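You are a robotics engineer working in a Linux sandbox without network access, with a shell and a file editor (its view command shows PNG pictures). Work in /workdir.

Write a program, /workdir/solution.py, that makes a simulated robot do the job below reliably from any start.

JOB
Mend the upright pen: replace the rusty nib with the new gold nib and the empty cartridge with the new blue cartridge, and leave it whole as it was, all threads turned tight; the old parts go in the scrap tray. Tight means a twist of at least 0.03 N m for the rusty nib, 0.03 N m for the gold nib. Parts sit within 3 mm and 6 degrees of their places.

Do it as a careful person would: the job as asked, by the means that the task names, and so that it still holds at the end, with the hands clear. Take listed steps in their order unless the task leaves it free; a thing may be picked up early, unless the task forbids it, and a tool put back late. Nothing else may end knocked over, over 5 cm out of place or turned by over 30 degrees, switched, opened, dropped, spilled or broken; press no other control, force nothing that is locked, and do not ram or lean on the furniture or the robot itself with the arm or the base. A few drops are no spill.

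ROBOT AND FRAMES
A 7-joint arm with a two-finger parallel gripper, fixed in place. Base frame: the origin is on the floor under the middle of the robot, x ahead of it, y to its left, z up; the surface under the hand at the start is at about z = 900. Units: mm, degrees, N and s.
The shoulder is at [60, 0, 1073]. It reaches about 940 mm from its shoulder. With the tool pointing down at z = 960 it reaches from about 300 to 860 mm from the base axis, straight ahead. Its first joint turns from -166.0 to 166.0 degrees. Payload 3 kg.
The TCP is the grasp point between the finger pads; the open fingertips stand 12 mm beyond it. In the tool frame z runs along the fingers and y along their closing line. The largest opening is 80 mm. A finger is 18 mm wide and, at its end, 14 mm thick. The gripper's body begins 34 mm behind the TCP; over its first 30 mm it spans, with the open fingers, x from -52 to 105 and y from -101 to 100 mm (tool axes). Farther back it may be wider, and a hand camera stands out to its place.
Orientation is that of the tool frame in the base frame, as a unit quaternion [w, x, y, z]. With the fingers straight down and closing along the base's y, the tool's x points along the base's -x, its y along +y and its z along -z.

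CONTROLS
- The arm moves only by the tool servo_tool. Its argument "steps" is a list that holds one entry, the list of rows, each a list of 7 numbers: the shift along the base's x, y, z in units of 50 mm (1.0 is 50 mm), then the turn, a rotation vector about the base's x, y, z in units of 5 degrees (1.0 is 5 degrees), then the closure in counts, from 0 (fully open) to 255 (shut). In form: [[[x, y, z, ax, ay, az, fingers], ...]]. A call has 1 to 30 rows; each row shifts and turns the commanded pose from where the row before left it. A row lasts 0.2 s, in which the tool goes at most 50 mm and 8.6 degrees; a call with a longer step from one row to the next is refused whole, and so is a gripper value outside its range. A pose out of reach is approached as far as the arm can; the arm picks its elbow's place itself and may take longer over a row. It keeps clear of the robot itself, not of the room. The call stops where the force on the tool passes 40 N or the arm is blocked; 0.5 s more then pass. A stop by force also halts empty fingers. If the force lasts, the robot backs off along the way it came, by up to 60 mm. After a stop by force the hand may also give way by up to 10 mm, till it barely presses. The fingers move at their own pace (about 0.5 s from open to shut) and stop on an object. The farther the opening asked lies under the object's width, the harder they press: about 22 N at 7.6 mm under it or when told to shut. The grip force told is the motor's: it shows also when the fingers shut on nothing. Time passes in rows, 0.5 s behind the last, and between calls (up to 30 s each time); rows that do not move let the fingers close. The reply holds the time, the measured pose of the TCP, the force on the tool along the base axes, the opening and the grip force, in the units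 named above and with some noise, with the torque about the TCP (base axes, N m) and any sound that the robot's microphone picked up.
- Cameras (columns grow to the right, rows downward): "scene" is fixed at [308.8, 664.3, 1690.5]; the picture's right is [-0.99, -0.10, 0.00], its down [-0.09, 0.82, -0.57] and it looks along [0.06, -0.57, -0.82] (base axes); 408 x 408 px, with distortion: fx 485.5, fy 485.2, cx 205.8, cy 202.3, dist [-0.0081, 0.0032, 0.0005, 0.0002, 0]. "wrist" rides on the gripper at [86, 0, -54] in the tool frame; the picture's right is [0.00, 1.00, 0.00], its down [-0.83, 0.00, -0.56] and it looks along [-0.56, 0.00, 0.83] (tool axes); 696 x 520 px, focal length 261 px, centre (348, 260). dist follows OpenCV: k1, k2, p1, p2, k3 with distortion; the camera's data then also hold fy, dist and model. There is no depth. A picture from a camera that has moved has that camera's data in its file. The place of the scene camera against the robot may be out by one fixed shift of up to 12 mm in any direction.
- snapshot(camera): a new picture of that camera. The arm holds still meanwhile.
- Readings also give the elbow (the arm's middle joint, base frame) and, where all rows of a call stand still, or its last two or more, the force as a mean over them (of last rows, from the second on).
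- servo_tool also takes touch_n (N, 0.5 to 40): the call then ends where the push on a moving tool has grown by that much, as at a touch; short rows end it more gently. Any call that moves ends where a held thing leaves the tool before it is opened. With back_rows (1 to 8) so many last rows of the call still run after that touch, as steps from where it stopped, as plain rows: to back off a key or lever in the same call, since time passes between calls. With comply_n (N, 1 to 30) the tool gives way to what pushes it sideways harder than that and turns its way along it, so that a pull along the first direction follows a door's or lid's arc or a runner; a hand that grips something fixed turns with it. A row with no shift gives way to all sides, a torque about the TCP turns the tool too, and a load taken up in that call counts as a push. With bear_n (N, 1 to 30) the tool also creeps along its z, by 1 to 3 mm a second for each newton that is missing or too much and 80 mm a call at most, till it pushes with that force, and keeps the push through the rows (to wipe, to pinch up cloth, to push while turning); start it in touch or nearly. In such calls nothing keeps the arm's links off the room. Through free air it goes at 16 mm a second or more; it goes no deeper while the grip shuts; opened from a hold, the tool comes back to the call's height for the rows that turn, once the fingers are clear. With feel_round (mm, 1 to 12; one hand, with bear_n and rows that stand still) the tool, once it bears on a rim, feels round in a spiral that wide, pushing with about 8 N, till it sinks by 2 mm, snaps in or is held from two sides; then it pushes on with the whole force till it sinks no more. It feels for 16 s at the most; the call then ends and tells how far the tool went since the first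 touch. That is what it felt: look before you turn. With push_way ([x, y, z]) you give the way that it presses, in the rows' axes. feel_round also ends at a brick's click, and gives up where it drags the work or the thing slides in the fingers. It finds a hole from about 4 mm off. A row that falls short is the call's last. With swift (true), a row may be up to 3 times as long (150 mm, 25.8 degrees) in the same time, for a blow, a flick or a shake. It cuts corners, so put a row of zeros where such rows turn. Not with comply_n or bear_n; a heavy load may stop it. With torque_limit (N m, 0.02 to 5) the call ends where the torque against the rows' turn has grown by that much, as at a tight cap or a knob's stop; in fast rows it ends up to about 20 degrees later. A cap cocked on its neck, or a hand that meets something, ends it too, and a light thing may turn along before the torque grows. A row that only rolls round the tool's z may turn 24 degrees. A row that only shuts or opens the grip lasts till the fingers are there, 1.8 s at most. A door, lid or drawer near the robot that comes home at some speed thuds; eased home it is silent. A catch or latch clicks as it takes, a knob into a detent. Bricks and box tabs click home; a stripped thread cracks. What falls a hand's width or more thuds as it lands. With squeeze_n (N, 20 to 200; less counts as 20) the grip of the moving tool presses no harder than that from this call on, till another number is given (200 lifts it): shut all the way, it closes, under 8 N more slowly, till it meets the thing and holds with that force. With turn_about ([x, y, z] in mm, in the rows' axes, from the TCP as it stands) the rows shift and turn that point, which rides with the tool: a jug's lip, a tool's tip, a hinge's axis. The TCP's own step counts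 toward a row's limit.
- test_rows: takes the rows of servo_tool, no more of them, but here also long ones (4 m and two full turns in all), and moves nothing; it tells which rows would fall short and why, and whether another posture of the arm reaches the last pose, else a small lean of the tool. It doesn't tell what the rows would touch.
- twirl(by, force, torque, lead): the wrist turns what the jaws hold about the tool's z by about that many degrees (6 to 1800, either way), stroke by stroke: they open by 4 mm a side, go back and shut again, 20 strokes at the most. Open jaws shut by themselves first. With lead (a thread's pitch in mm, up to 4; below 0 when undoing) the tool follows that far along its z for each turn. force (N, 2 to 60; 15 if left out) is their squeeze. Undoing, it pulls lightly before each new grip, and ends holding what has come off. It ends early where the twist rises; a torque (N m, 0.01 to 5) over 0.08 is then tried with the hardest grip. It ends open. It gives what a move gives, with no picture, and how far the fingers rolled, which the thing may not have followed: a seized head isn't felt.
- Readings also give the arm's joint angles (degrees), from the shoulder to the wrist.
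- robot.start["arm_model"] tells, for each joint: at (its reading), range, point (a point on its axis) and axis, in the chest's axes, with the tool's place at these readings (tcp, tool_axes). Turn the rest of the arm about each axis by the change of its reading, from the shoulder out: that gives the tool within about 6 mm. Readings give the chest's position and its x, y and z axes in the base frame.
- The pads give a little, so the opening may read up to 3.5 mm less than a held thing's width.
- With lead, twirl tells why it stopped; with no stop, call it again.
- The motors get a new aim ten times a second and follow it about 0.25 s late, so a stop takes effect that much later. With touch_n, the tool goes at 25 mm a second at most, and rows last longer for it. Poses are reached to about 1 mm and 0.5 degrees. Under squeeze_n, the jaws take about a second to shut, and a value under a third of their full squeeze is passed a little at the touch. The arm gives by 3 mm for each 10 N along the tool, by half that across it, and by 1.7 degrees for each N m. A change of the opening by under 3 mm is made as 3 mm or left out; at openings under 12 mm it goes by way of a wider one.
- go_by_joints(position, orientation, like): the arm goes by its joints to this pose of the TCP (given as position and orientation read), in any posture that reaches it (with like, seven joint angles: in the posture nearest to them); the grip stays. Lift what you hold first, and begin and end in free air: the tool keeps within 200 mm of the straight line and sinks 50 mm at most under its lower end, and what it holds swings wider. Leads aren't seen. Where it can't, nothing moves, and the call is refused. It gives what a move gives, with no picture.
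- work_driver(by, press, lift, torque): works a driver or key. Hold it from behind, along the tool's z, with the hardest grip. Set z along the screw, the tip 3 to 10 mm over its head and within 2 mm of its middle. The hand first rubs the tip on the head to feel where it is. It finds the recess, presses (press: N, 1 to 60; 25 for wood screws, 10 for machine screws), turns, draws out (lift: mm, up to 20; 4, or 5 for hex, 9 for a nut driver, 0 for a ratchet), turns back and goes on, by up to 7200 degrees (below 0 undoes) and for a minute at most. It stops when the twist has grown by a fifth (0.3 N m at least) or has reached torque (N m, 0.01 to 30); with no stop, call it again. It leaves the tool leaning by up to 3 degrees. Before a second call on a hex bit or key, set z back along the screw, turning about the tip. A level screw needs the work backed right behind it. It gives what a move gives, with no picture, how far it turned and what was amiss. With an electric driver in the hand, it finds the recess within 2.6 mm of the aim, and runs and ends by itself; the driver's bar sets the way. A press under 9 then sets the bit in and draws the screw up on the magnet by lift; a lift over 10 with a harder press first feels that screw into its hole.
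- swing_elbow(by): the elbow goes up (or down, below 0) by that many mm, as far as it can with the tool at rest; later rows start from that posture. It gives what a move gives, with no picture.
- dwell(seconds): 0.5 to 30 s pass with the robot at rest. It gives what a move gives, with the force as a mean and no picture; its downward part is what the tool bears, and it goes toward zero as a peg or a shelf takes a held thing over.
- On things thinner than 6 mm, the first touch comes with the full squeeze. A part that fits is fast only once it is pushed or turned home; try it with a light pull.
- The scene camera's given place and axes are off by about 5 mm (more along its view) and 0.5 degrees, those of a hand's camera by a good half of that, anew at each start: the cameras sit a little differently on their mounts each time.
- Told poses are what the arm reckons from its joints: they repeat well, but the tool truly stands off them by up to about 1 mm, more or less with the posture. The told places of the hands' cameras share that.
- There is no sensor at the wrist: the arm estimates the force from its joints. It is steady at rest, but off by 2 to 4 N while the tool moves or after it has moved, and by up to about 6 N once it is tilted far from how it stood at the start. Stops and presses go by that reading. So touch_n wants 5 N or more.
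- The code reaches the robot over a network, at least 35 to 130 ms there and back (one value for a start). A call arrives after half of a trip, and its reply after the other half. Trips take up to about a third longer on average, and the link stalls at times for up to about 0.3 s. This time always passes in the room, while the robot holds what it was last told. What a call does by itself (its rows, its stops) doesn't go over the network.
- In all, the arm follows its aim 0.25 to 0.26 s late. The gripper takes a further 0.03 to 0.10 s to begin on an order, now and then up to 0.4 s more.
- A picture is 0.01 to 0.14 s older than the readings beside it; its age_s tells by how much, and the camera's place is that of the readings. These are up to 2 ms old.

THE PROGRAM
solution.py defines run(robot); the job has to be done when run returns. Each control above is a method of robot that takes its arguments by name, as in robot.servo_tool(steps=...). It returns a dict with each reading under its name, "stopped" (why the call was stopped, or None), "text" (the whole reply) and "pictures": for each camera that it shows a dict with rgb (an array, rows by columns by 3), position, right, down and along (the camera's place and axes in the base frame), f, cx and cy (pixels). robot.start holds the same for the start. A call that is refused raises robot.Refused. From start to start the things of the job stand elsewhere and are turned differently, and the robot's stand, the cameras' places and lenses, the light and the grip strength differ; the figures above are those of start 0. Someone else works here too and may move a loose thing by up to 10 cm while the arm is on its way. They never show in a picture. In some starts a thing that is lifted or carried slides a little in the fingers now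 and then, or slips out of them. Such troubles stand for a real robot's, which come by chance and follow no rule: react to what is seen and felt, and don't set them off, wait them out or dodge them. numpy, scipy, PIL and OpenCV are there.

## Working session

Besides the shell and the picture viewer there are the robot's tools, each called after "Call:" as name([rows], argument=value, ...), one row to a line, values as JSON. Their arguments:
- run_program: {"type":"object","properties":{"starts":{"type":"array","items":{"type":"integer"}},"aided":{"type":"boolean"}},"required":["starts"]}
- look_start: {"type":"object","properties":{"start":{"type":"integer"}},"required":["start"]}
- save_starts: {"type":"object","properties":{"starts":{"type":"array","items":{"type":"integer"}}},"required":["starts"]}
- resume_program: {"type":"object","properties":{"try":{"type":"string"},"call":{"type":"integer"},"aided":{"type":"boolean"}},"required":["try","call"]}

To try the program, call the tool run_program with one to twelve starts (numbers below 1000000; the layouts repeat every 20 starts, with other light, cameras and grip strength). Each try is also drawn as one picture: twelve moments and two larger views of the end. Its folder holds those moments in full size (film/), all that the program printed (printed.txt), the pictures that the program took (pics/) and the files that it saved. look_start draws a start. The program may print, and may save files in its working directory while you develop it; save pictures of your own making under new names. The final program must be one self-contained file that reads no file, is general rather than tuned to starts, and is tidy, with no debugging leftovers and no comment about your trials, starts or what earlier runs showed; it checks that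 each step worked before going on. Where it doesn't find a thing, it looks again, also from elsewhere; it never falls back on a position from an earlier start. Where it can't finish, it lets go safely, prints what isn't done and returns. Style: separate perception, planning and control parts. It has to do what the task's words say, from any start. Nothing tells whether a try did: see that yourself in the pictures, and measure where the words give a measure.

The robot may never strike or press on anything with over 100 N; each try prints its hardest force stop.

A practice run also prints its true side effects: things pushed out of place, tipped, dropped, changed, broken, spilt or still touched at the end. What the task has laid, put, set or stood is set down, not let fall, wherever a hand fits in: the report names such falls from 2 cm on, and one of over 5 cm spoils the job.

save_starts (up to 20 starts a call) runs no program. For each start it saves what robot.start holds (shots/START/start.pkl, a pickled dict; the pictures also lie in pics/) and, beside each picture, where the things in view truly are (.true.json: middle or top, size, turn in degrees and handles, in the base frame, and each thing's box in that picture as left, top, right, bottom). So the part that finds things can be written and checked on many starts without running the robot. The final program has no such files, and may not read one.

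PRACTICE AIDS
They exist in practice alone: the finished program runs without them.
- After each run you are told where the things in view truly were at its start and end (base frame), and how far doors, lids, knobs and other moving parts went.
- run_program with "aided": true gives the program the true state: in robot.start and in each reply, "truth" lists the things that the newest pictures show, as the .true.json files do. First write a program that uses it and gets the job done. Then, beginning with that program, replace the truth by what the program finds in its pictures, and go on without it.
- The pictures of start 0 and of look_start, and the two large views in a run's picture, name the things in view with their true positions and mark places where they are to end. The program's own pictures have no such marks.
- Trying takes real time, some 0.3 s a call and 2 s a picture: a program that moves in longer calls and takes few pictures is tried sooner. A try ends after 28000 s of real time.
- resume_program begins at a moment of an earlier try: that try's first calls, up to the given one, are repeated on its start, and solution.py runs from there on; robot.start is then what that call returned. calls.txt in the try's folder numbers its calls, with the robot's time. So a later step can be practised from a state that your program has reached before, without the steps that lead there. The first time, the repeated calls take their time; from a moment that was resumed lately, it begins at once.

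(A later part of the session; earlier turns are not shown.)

View /tmp/m0.png

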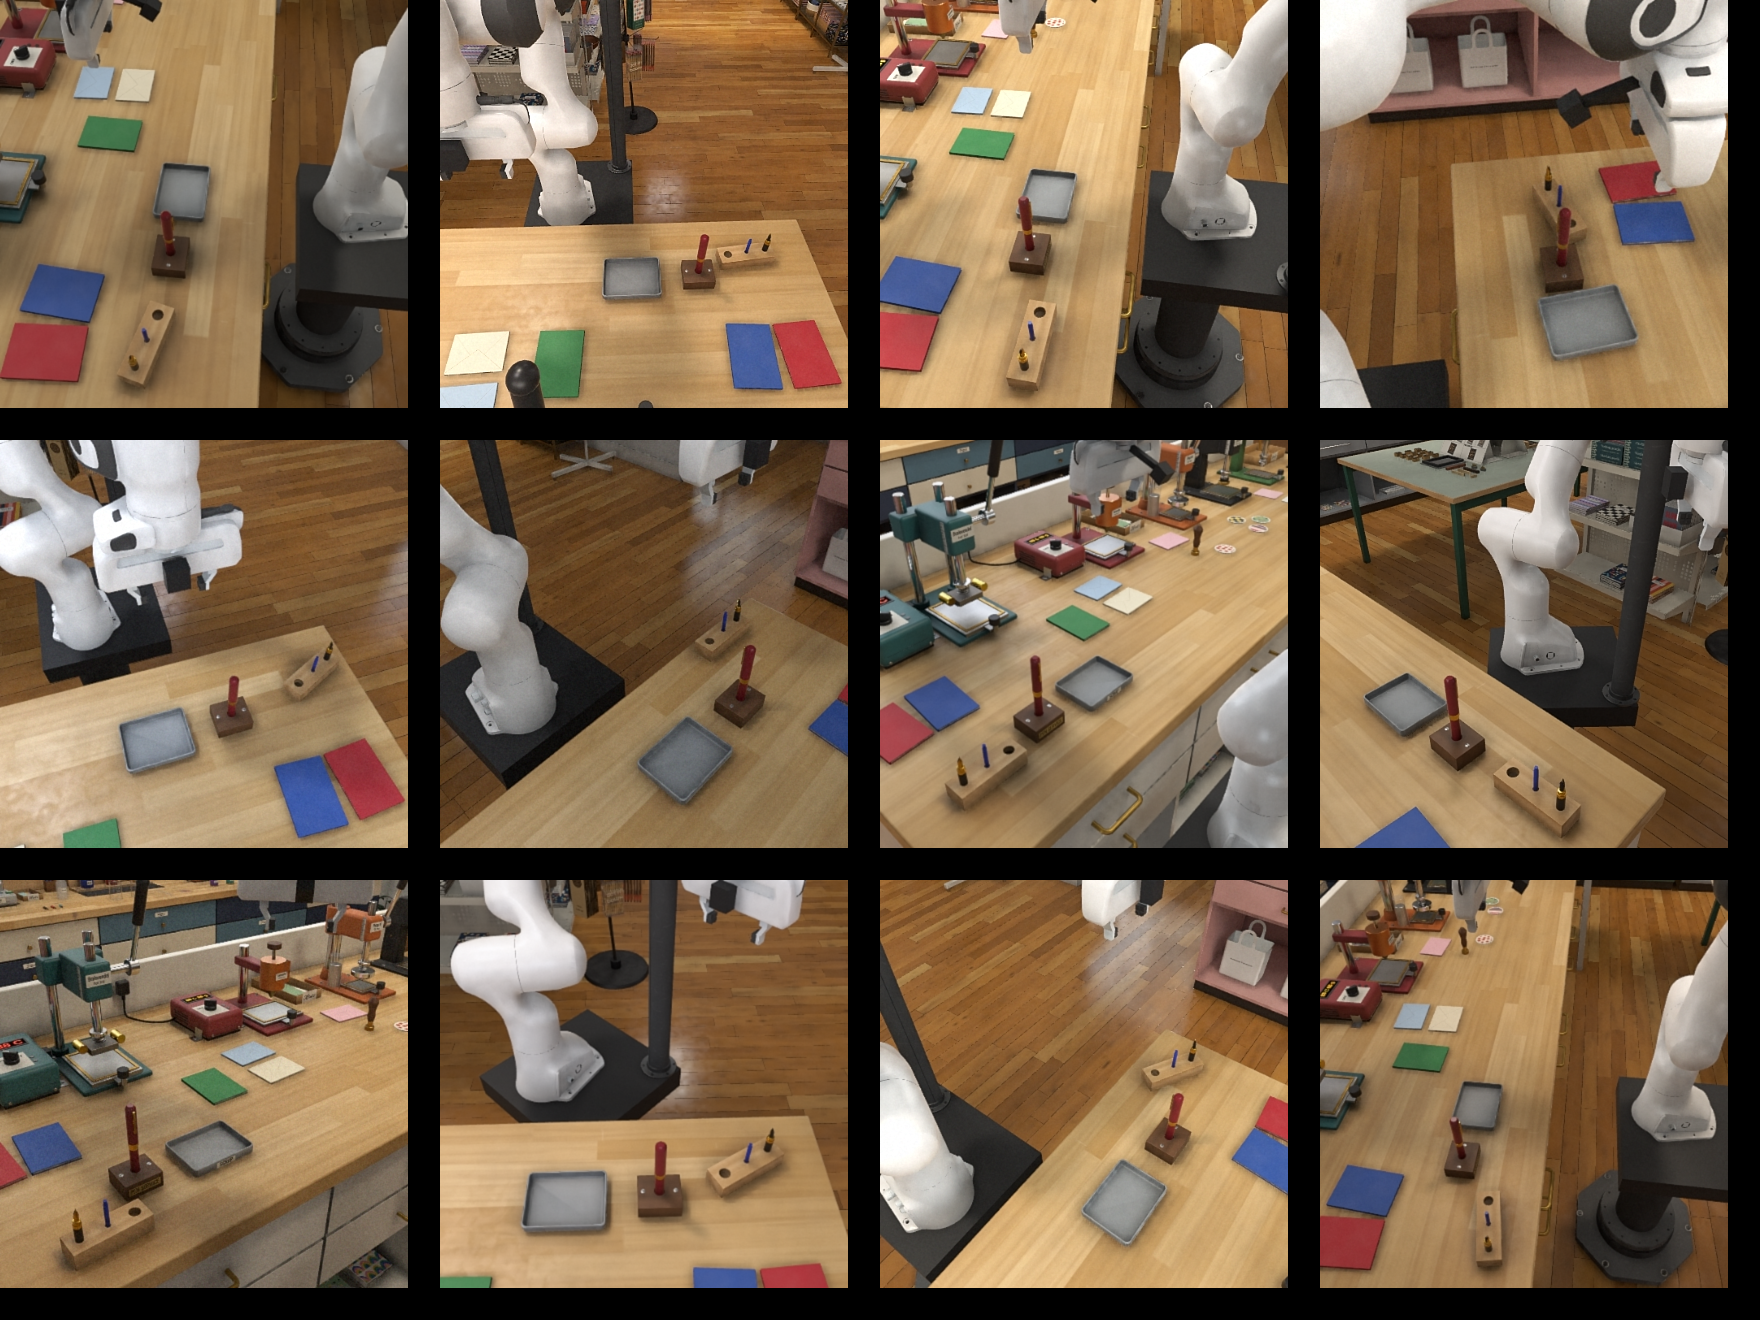

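View /tmp/m1.png

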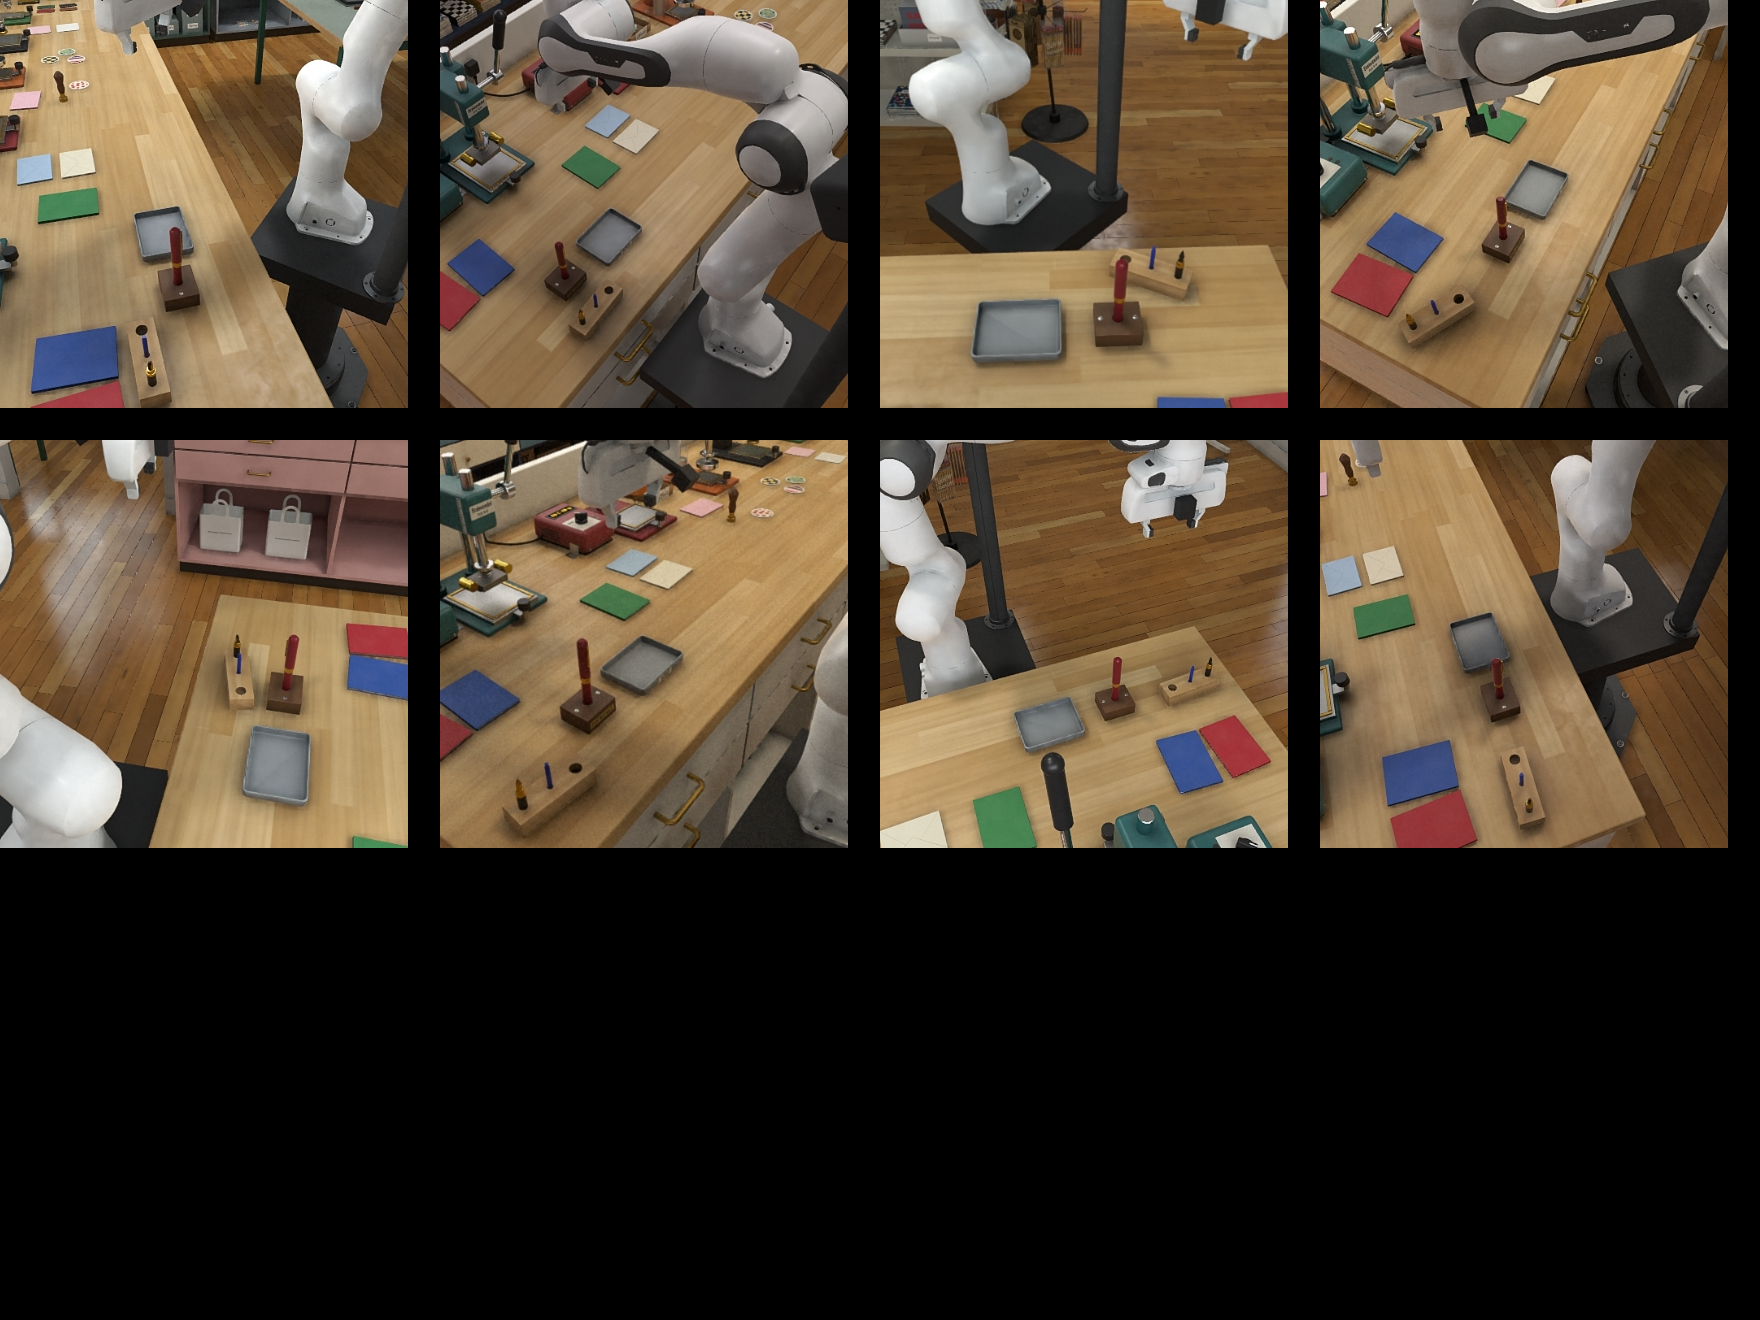

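```bash
mkdir -p /workdir/dev; cd /workdir; cat > dev/base.py <<'EOF'
import numpy as np, pickle, time
from scipy.spatial.transform import Rotation as Rot

def quat_to_R(q):
    return Rot.from_quat([q[1], q[2], q[3], q[0]]).as_matrix()
def down(yaw):
    return Rot.from_euler('z', yaw, degrees=True).as_matrix() @ np.diag([-1., 1., -1.])
class Arm:
    def __init__(s, robot):
        s.r = robot; s.last = robot.start; s.grip = 0; s.n = 0
    @property
    def p(s): return np.array(s.last['position'], float)
    @property
    def R(s): return quat_to_R(s.last['orientation'])
    @property
    def yaw(s):
        R = s.R; return np.degrees(np.arctan2(-R[0,1], R[1,1]))
    def log(s, tag):
        l = s.last
        print(tag, 't', l['t'], 'p', l['position'], 'yaw %.1f' % s.yaw, 'q', l['orientation'], 'F', l['wrist_force'], 'T', l['wrist_torque'], 'w', l['width'], 'g', l['grip_force'], 'stop', l['stopped'])
    def rows(s, rows, **kw):
        s.last = s.r.servo_tool(steps=[[list(map(float, r)) for r in rows]], **kw); return s.last
    def move(s, p=None, yaw=None, grip=None, step=40., tag='move', hold=0, R=None, **kw):
        if grip is not None: s.grip = grip
        d = np.zeros(3) if p is None else np.array(p, float) - s.p
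        if R is not None:
            rv = Rot.from_matrix(R @ s.R.T).as_rotvec(degrees=True)
        elif yaw is None: rv = np.zeros(3)
        else:
            rv = Rot.from_matrix(down(yaw) @ s.R.T).as_rotvec(degrees=True)
        n = int(max(1, np.ceil(np.linalg.norm(d) / step), np.ceil(np.linalg.norm(rv) / 8.)))
        rows = [list(d / n / 50) + list(rv / n / 5) + [s.grip]] * n + [[0] * 6 + [s.grip]] * hold
        for i in range(0, len(rows), 30):
            s.rows(rows[i:i + 30], **kw)
            if s.last['stopped']: break
        s.log(tag); return s.last
    def snap(s, name, cam='wrist'):
        r = s.r.snapshot(camera=cam)
        pickle.dump(dict(r, arm=s.last), open(f'{name}.pkl', 'wb'))
        return r
def thing(truth, name):
    for t in truth:
        if t['name'] == name and 'centre' in t: return t
EOF
cat dev/base.py > solution.py; cat >> solution.py <<'EOF'

def run(robot):
    a = Arm(robot)
    print(robot.start.keys()); print(robot.start['truth'])
    tr = robot.start['truth']
    if isinstance(tr, dict): tr = tr['things']
    pen = np.array(thing(tr, 'pen barrel')['centre']); car = np.array(thing(tr, 'blue cartridge')['centre'])
    a.move([pen[0], pen[1], 1184], 0)
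    print(a.last['text'], a.last.keys(), a.last['pictures'].keys())
    a.move([pen[0], pen[1], 1075], 0)
    r = a.snap('a0'); print(r.keys(), r['text'])
    a.move([pen[0], pen[1], 1075], 90); a.snap('a1')
    a.move([pen[0], pen[1], 1075], 180); a.snap('a2')
    a.move([pen[0], pen[1], 1075], 90)
    a.move([car[0], car[1], 1075], -14)
    a.move([car[0], car[1], 1010], -14); a.snap('b0')
    a.move([car[0]+45, car[1]-10, 1010], -14); a.snap('b1')
    a.move([car[0], car[1], 1075], 0)
    a.move([pen[0], pen[1], 1075], 0)
    a.move([pen[0], pen[1], 1030], 0, step=20); a.snap('c0')
    a.move(grip=255, hold=3, squeeze_n=40); print(a.last['text']); a.snap('c1')
    for i in range(6):
        a.move(a.p + [0, 0, 2], step=1, hold=2); print(a.last['text'])
    a.snap('c2')
EOF
```

```text
(no output)
```

Call:
run_program(starts=[0], aided=true)

```text
start 0: the program ran to its end; ended at 33 s after 26 calls; force stops 0; side effects: pen cap is still touched; picture: runs/002_start0/film.png
truly, at the start (base frame, mm): blue cartridge middle [434.0, 422.0, 941.0], turned -104.0 degrees; gold nib middle [445.0, 466.0, 957.0], turned -104.0 degrees; pen cap middle [419.0, 260.0, 1017.0], turned -90.0 degrees; scrap tray top [420.0, 110.0, 904.0], turned -90.0 degrees; hot foil press lever middle [793.0, 23.0, 1222.0], turned to -0.0 degrees (shut 0.0, open 65.0); blank jotter middle [600.0, -35.0, 903.0], turned -91.0 degrees; hot foil press ram middle [805.0, 130.0, 1086.0], slid to -0.0 (shut 0.0, open 36.0); scrap tray middle [420.0, 110.0, 909.0], turned -90.0 degrees; hot foil press die middle [805.0, 130.0, 969.0], slid to -0.0 (shut 0.0, open 18.0); padded envelope middle [575.0, -195.0, 903.0], turned -88.0 degrees; padded envelope middle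 [675.0, -195.0, 903.0], turned -87.0 degrees; hot foil press table middle [798.0, 130.0, 921.0], slid to 0.0 (shut 0.0, open 130.0); pen barrel middle [420.0, 260.0, 943.0], turned -90.0 degrees; wax melter power switch middle [833.0, -197.0, 976.0], turned to -45.0 degrees (shut -45.0, open 45.0); blank jotter middle [600.0, 345.0, 903.0], turned -94.0 degrees; hot foil press power switch middle [820.0, 320.0, 986.0], turned to -45.0 degrees (shut -45.0, open 45.0)
truly, at the end (base frame, mm): blue cartridge middle [434.0, 422.0, 941.0], turned -104.0 degrees; gold nib middle [445.0, 466.0, 957.0], turned -104.0 degrees; pen cap middle [418.0, 261.0, 1029.0], turned -90.0 degrees; scrap tray top [420.0, 110.0, 904.0], turned -90.0 degrees; pen barrel middle [420.0, 260.0, 955.0], turned -90.0 degrees; scrap tray middle [420.0, 110.0, 909.0], turned -90.0 degrees; spares block middle [434.0, 422.0, 915.0], turned -104.0 degrees; blank jotter middle [600.0, 345.0, 903.0], turned -94.0 degrees; maker bench drawer one middle [447.0, 235.0, 750.0], slid to 0.0 (shut 0.0, open 331.0); blank jotter middle [600.0, 450.0, 903.0], turned -87.0 degrees; blank jotter middle [600.0, -35.0, 903.0], turned -91.0 degrees; hot foil press die middle [805.0, 130.0, 969.0], slid to -0.0 (shut 0.0, open 18.0); hot foil press table middle [798.0, 130.0, 921.0], slid to 0.0 (shut 0.0, open 130.0); maker bench drawer two middle [447.0, 235.0, 604.0], slid to 0.0 (shut 0.0, open 331.0)
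truly, parts that move: hot foil press lever turns from 0 (shut) to 65 (open) degrees: -0 at the start, -0 to -0 on the way, -0 at the end; hot foil press ram slides from 0 (shut) to 36 (open) mm: -0 at the start, -0 to -0 on the way, -0 at the end; hot foil press die slides from 0 (shut) to 18 (open) mm: -0 at the start, -0 to -0 on the way, -0 at the end; hot foil press table slides from 0 (shut) to 130 (open) mm: 0 at the start, 0 to 0 on the way, 0 at the end; wax melter power switch turns from -45 (shut) to 45 (open) degrees: -45 at the start, -45 to -45 on the way, -45 at the end; hot foil press power switch turns from -45 (shut) to 45 (open) degrees: -45 at the start, -45 to -45 on the way, -45 at the end; maker bench drawer one slides from 0 (shut) to 331 (open) mm: 0 at the start, 0 to 0 on the way, 0 at the end; maker bench drawer two slides from 0 (shut) to 331 (open) mm: 0 at the start, 0 to 0 on the way, 0 at the end
about the tool's z of: [90.0, -250.0]
chest position: [-0.1, 0.1, 1073.0]
chest axes: [[1.0, 0.0, 0.0], [0.0, 1.0, 0.0], [0.0, 0.0, 1.0]]
move t 28.6 p [420.2, 260.9, 1035.7] yaw 0.1 q [0.0, -0.001, 1.0, -0.001] F [0.9, -0.1, 0.6] T [-0.04, 0.02, -0.06] w 17.2 g 21.6 stop None
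t: 28.6
position: [420.2, 260.9, 1035.7]
orientation: [0.0, -0.001, 1.0, -0.001]
wrist_force: [0.9, -0.1, 0.6]
mean force: [0.85, -0.23, 0.63]
wrist_torque: [-0.04, 0.02, -0.06]
width: 17.2
grip_force: 21.6
joint angles: [17.5, -15.9, 17.9, 140.7, 5.8, 54.7, 31.3]
elbow: [41.9, 20.9, 1397.9]
joints allow a turn about the tool's z of: [90.0, -250.0]
chest position: [-0.1, 0.1, 1073.0]
chest axes: [[1.0, 0.0, 0.0], [0.0, 1.0, 0.0], [0.0, 0.0, 1.0]]
move t 30.0 p [420.2, 261.0, 1038.0] yaw 0.1 q [0.0, -0.001, 1.0, -0.001] F [1.0, -0.3, 0.4] T [-0.05, 0.12, -0.07] w 17.2 g 22.0 stop None
t: 30.0
position: [420.2, 261.0, 1038.0]
orientation: [0.0, -0.001, 1.0, -0.001]
wrist_force: [1.0, -0.3, 0.4]
mean force: [1.06, -0.31, 0.43]
wrist_torque: [-0.05, 0.12, -0.07]
width: 17.2
grip_force: 22.0
joint angles: [17.5, -16.1, 17.9, 140.6, 5.9, 55.0, 31.2]
elbow: [41.0, 19.9, 1397.9]
joints allow a turn about the tool's z of: [90.0, -250.0]
chest position: [-0.1, 0.1, 1073.0]
chest axes: [[1.0, 0.0, 0.0], [0.0, 1.0, 0.0], [0.0, 0.0, 1.0]]
move t 31.4 p [420.3, 261.1, 1039.6] yaw 0.1 q [0.0, -0.001, 1.0, -0.001] F [1.1, -0.3, 0.2] T [-0.03, 0.15, -0.08] w 17.2 g 22.0 stop None
t: 31.4
position: [420.3, 261.1, 1039.6]
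orientation: [0.0, -0.001, 1.0, -0.001]
wrist_force: [1.1, -0.3, 0.2]
mean force: [1.05, -0.33, 0.19]
wrist_torque: [-0.03, 0.15, -0.08]
width: 17.2
grip_force: 22.0
joint angles: [17.6, -16.2, 17.8, 140.4, 5.9, 55.3, 31.2]
elbow: [40.1, 19.9, 1397.9]
joints allow a turn about the tool's z of: [90.0, -250.0]
chest position: [-0.1, 0.1, 1073.0]
chest axes: [[1.0, 0.0, 0.0], [0.0, 1.0, 0.0], [0.0, 0.0, 1.0]]
move t 32.8 p [420.4, 260.9, 1041.9] yaw 0.1 q [0.0, -0.001, 1.0, -0.001] F [1.4, -0.4, 0.0] T [0.01, 0.07, -0.09] w 17.2 g 21.6 stop None
t: 32.8
position: [420.4, 260.9, 1041.9]
orientation: [0.0, -0.001, 1.0, -0.001]
wrist_force: [1.4, -0.4, 0.0]
mean force: [1.31, -0.43, 0.02]
wrist_torque: [0.01, 0.07, -0.09]
width: 17.2
grip_force: 21.6
joint angles: [17.6, -16.4, 17.8, 140.2, 5.9, 55.7, 31.2]
elbow: [39.0, 19.9, 1398.0]
joints allow a turn about the tool's z of: [90.0, -250.0]
chest position: [-0.1, 0.1, 1073.0]
chest axes: [[1.0, 0.0, 0.0], [0.0, 1.0, 0.0], [0.0, 0.0, 1.0]]
```

```bash
cd /workdir; ls -R runs/002_start0 | head -70; cat runs/002_start0/calls.txt; head -c 9000 runs/002_start0/printed.txt | tail -c 6000
```

```text
runs/002_start0:
a0.pkl
a1.pkl
a2.pkl
b0.pkl
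b1.pkl
c0.pkl
c1.pkl
c2.pkl
calls.txt
film
film.png
pics
printed.txt
solution.py

runs/002_start0/film:
00_0s.png
01_7s.png
02_7s.png
03_13s.png
04_13s.png
05_18s.png
06_18s.png
07_24s.png
08_24s.png
09_30s.png
10_30s.png
11_33s.png

runs/002_start0/pics:
000_scene.json
000_scene.png
000_wrist.json
000_wrist.png
003_wrist.json
003_wrist.png
006_wrist.json
006_wrist.png
008_wrist.json
008_wrist.png
013_wrist.json
013_wrist.png
016_wrist.json
016_wrist.png
020_wrist.json
020_wrist.png
023_wrist.json
023_wrist.png
031_wrist.json
031_wrist.png
1 2.3 s servo_tool
2 3.5 s servo_tool
3 3.6 s snapshot
4 6.7 s servo_tool
5 6.8 s snapshot
6 9.8 s servo_tool
7 9.9 s snapshot
8 12.9 s servo_tool
9 16.1 s servo_tool
10 17.1 s servo_tool
11 17.2 s snapshot
12 18.2 s servo_tool
13 18.3 s snapshot
14 19.6 s servo_tool
15 21.2 s servo_tool
16 22.4 s servo_tool
17 22.5 s snapshot
18 24.3 s servo_tool
19 24.4 s snapshot
20 25.8 s servo_tool
21 27.2 s servo_tool
22 28.6 s servo_tool
23 30.0 s servo_tool
24 31.4 s servo_tool
25 32.8 s servo_tool
26 32.9 s snapshot
3, -0.21, -0.01]
width: 79.9
grip_force: 0.0
joint angles: [12.3, -22.7, 19.9, 124.1, 7.9, 77.3, 29.1]
elbow: [4.9, 17.0, 1394.1]
joints allow a turn about the tool's z of: [140.0, -250.0]
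chest position: [-0.1, 0.1, 1073.0]
chest axes: [[1.0, 0.0001, 0.0], [-0.0001, 1.0, 0.0], [0.0, 0.0, 1.0]] dict_keys(['stopped', 'text', 't', 'position', 'orientation', 'wrist_force', 'wrist_torque', 'width', 'grip_force', 'joint angles', 'elbow', "joints allow a turn about the tool's z of", 'chest position', 'chest axes', 'truth', 'pictures']) dict_keys([])
move t 3.5 p [420.7, 260.1, 1075.2] yaw -0.0 q [0.001, 0.0, 1.0, -0.003] F [-0.5, 0.7, 0.0] T [-0.13, -0.2, 0.05] w 79.9 g 0.1 stop None
dict_keys(['stopped', 'text', 'taken', 'truth', 'pictures']) taken
move t 6.7 p [419.6, 259.4, 1075.1] yaw 90.2 q [0.003, 0.708, -0.706, 0.001] F [1.1, 0.0, 1.3] T [-0.07, 0.06, 0.01] w 79.9 g 0.0 stop None
move t 9.8 p [419.5, 260.6, 1075.2] yaw -179.8 q [-0.001, 1.0, 0.002, -0.002] F [1.2, 0.4, 0.2] T [0.0, 0.0, -0.04] w 79.9 g 0.0 stop None
move t 12.9 p [419.9, 259.0, 1075.0] yaw 89.4 q [0.001, -0.703, 0.711, 0.0] F [0.9, 0.7, -0.5] T [-0.12, -0.04, -0.04] w 79.9 g 0.1 stop None
move t 16.1 p [433.4, 422.0, 1075.3] yaw -13.8 q [-0.002, 0.12, 0.993, 0.001] F [0.7, -0.3, 0.6] T [-0.05, -0.24, -0.1] w 79.9 g 0.1 stop None
move t 17.1 p [434.1, 422.4, 1009.2] yaw -14.1 q [0.001, 0.123, 0.992, 0.001] F [0.4, -0.2, 0.7] T [-0.05, -0.07, 0.15] w 79.9 g 0.0 stop None
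move t 18.2 p [479.8, 411.4, 1010.7] yaw -13.7 q [-0.001, 0.119, 0.993, -0.003] F [0.2, 0.4, 0.0] T [-0.2, -0.13, -0.03] w 79.9 g 0.1 stop None
move t 19.6 p [433.5, 422.5, 1074.9] yaw 0.1 q [0.002, -0.001, 1.0, 0.001] F [1.5, 0.5, 0.2] T [-0.05, 0.0, 0.04] w 79.9 g 0.0 stop None
move t 21.2 p [419.5, 258.9, 1075.1] yaw -0.3 q [-0.001, 0.003, 1.0, 0.001] F [0.9, -0.7, -0.8] T [0.05, 0.09, -0.02] w 79.9 g 0.0 stop None
move t 22.4 p [420.4, 261.1, 1030.2] yaw 0.1 q [0.0, -0.001, 1.0, -0.001] F [0.9, -0.3, 2.1] T [-0.01, 0.02, 0.16] w 79.9 g 0.2 stop None
move t 24.3 p [420.4, 260.9, 1030.1] yaw 0.1 q [0.0, -0.001, 1.0, -0.001] F [0.9, -0.4, 2.1] T [0.01, 0.0, 0.17] w 17.2 g 21.4 stop None
t: 24.3
position: [420.4, 260.9, 1030.1]
orientation: [0.0, -0.001, 1.0, -0.001]
wrist_force: [0.9, -0.4, 2.1]
mean force: [0.83, -0.39, 2.12]
wrist_torque: [0.01, 0.0, 0.17]
width: 17.2
grip_force: 21.4
joint angles: [17.5, -15.4, 18.0, 141.2, 5.7, 53.8, 31.4]
elbow: [44.1, 21.8, 1398.0]
joints allow a turn about the tool's z of: [90.0, -250.0]
chest position: [-0.1, 0.1, 1073.0]
chest axes: [[1.0, 0.0, 0.0], [0.0, 1.0, 0.0], [0.0, 0.0, 1.0]]
move t 25.8 p [420.3, 261.1, 1032.2] yaw 0.1 q [0.0, -0.001, 1.0, -0.001] F [1.0, -0.5, 1.1] T [0.02, 0.02, 0.07] w 17.2 g 21.8 stop None
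t: 25.8
position: [420.3, 261.1, 1032.2]
orientation: [0.0, -0.001, 1.0, -0.001]
wrist_force: [1.0, -0.5, 1.1]
mean force: [0.88, -0.54, 1.13]
wrist_torque: [0.02, 0.02, 0.07]
width: 17.2
grip_force: 21.8
joint angles: [17.5, -15.6, 17.9, 141.0, 5.8, 54.1, 31.3]
elbow: [42.9, 20.9, 1398.0]
joints allow a turn about the tool's z of: [90.0, -250.0]
chest position: [-0.1, 0.1, 1073.0]
chest axes: [[1.0, 0.0, 0.0], [0.0, 1.0, 0.0], [0.0, 0.0, 1.0]]
move t 27.2 p [420.5, 261.1, 1034.0] yaw 0.1 q [0.0, -0.001, 1.0, -0.001] F [1.1, -0.5, 0.5] T [0.03, 0.09, -0.06] w 17.2 g 22.1 stop None
t: 27.2
position: [420.5, 261.1, 1034.0]
orientation: [0.0, -0.001, 1.0, -0.001]
wrist_force: [1.1, -0.5, 0.5]
mean force: [1.0, -0.45, 0.48]
wrist_torque: [0.03, 0.09, -0.06]
width: 17.2
grip_force: 22.1
joint angles: [17.5, -15.8, 17.9, 140.9, 5.8, 54.4, 31.3]
elbow: [42.9, 20.9, 1398.0]
joints allow a turn about the tool's z of: [90.0, -250.0]
chest position: [-0.1, 0.1, 1073.0]
chest axes: [[1.0, 0.0, 0.0], [0.0, 1.0, 0.0], [0.0, 0.0, 1.0]]
move t 28.6 p [420.2, 260.9, 1035.7] yaw 0.1 q [0.0, -0.001, 1.0, -0.001] F [0.9, -0.1, 0.6] T [-0.04, 0.02, -0.06] w 17.2 g 21.6 stop None
t: 28.6
position: [420.2, 260.9, 1035.7]
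orientation: [0.0, -0.001, 1.0, -0.001]
wrist_force: [0.9, -0.1, 0.6]
mean force: [0.85, -0.23, 0.63]
wrist_torque: [-0.04, 0.02, -0.06]
width: 17.2
grip_force: 21.6
joint angles: [17.5, -15.9, 17.9, 140.7, 5.8, 54.7, 31.3]
elbow: [41.9, 20.9, 1397.9]
joints allow a turn about the tool's z of: [90.0, -250.0]
chest position: [-0.1, 0.1, 1073.0]
chest axes: [[1.0, 0.0, 0.0], [0.0, 1.0, 0.0], [0.0, 0.0, 1.0]]
move t 30.0 p [420.2, 261.0, 1038.0] yaw 0.1 q [0.0, -0.001, 1.0, -0.001] F [1.0, -0.3, 0.4] T [-0.05, 0.12, -0.07] w 17.2 g 22.0 stop None
t: 30.0
position: [420.2, 261.0, 1038.0]
orientation: [0.0, -0.001, 1.0, -0.001]
wrist_force: [1.0, -0.3, 0.4]
mean force: [1.06, -0.31, 0.43]
wrist_torque: [-0.05, 0.12, -0.07]
width: 17.2
grip_force: 22.0
joint angles: [17.5, -16.1, 17.9, 140.6, 5.9, 55.0, 31.2]
elbow: [41.0, 19.9, 1397.9]
joints allow a turn about the tool's z of: [90.0, -250.0]
chest position: [-0.1, 0.1, 1073.0]
chest axes: [[1.0, 0.0, 0.0], [0.0, 1.0, 0.0], [0.0, 0.0, 1.0]]
move t 31.4 p [420.3, 261.1, 1039.6] yaw 0.1 q [0.0, -0.001, 1.0, -0.001] F [1.1, -0.3, 0.2] T [-0.03, 0.15, -0.08] w 17.2 g 22.0 stop None
t: 31.4
position: [420.3, 261.1, 1039.6]
orientation: [0.0, -0.001, 1.0, -0.001]
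wrist_force: [1.1, -0.3, 0.2]
mean force: [1.05, -0.33, 0.19]
wrist_torque: [-0.03, 0.15, -0.08]
width: 17.2
grip_force: 22.0
joint angles: [17.6, -16.2, 17.8, 140.4, 5.9, 55.3, 31.2]
elbow: [40.1, 19.9, 1397.9]
joints allow a turn about the tool's z of: [90.0, -250.0]
chest position: [-0.1, 0.1, 1073.0]
chest axes: [[1.0, 0.0, 0.0], [0.0, 1.0, 0.0], [0.0, 0.0, 1.0]]
move t 32.8 p [420.4, 260.9, 1041.9] yaw 0.1 q [0.0, -0.001, 1.0, -0.001] F [1.4, -0.4, 0.0] T [0.01, 0.07, -0.09] w 17.2 g 21.6 stop None
t: 32.8
position: [420.4, 260.9, 1041.9]
orientation: [0.0, -0.001, 1.0, -0.001]
wrist_force: [1.4, -0.4, 0.0]
mean force: [1.31, -0.43, 0.02]
wrist_torque: [0.01, 0.07, -0.09]
width: 17.2
grip_force: 21.6
joint angles: [17.6, -16.4, 17.8, 140.2, 5.9, 55.7, 31.2]
elbow: [39.0, 19.9, 1398.0]
joints allow a 
```

View /workdir/runs/002_start0/film.png

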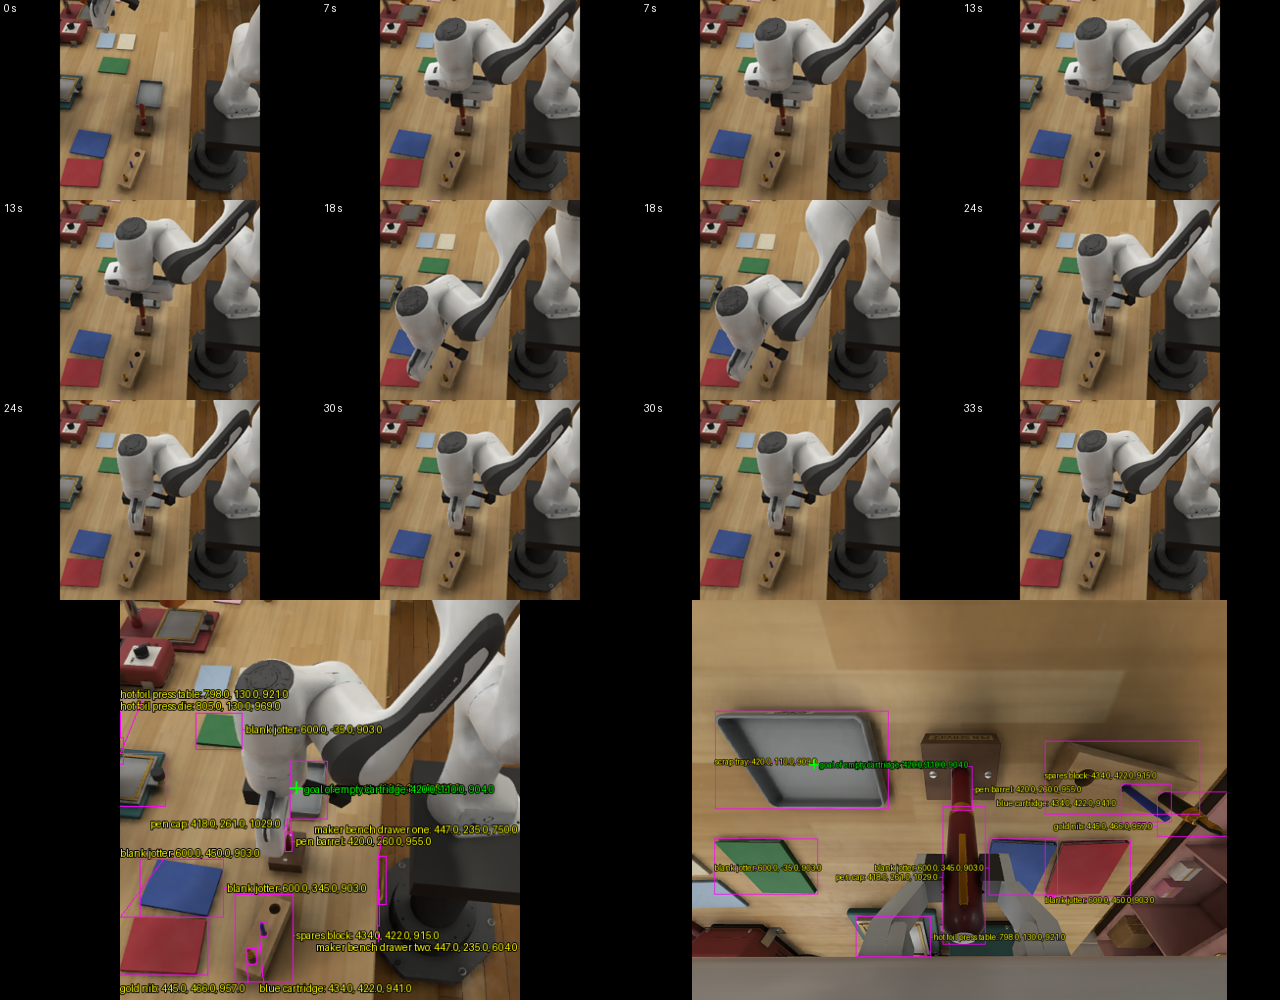

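```bash
cd /workdir; cat > dev/mont.py <<'EOF'
import sys, pickle, numpy as np
from PIL import Image, ImageDraw
def load(f):
    if f.endswith('.pkl'):
        d=pickle.load(open(f,'rb')); p=d['pictures'] if 'pictures' in d else {'w':d}
        return Image.fromarray(list(p.values())[0]['rgb'])
    return Image.open(f).convert('RGB')
# mont.py out cols scale crop|- files...
out, cols, sc, crop = sys.argv[1], int(sys.argv[2]), float(sys.argv[3]), sys.argv[4]
ims=[]
for f in sys.argv[5:]:
    im=load(f)
    if crop!='-': im=im.crop(tuple(map(int,crop.split(','))))
    im=im.resize((int(im.width*sc),int(im.height*sc)),Image.BICUBIC)
    ImageDraw.Draw(im).text((3,3),'/'.join(f.split('/')[-3:]),fill=(255,255,0))
    ims.append(im)
w=max(i.width for i in ims);h=max(i.height for i in ims)
W=Image.new('RGB',(w*cols,h*((len(ims)+cols-1)//cols)))
for i,im in enumerate(ims): W.paste(im,(i%cols*w,i//cols*h))
W.save(out)
EOF
R=runs/002_start0; python3 dev/mont.py /tmp/a.png 2 1.3 - $R/a0.pkl $R/a2.pkl $R/b0.pkl $R/b1.pkl;  python3 dev/mont.py /tmp/b.png 3 2.6 230,140,460,470 $R/a0.pkl $R/a1.pkl $R/a2.pkl $R/c0.pkl $R/c1.pkl $R/c2.pkl
```

```text
(no output)
```

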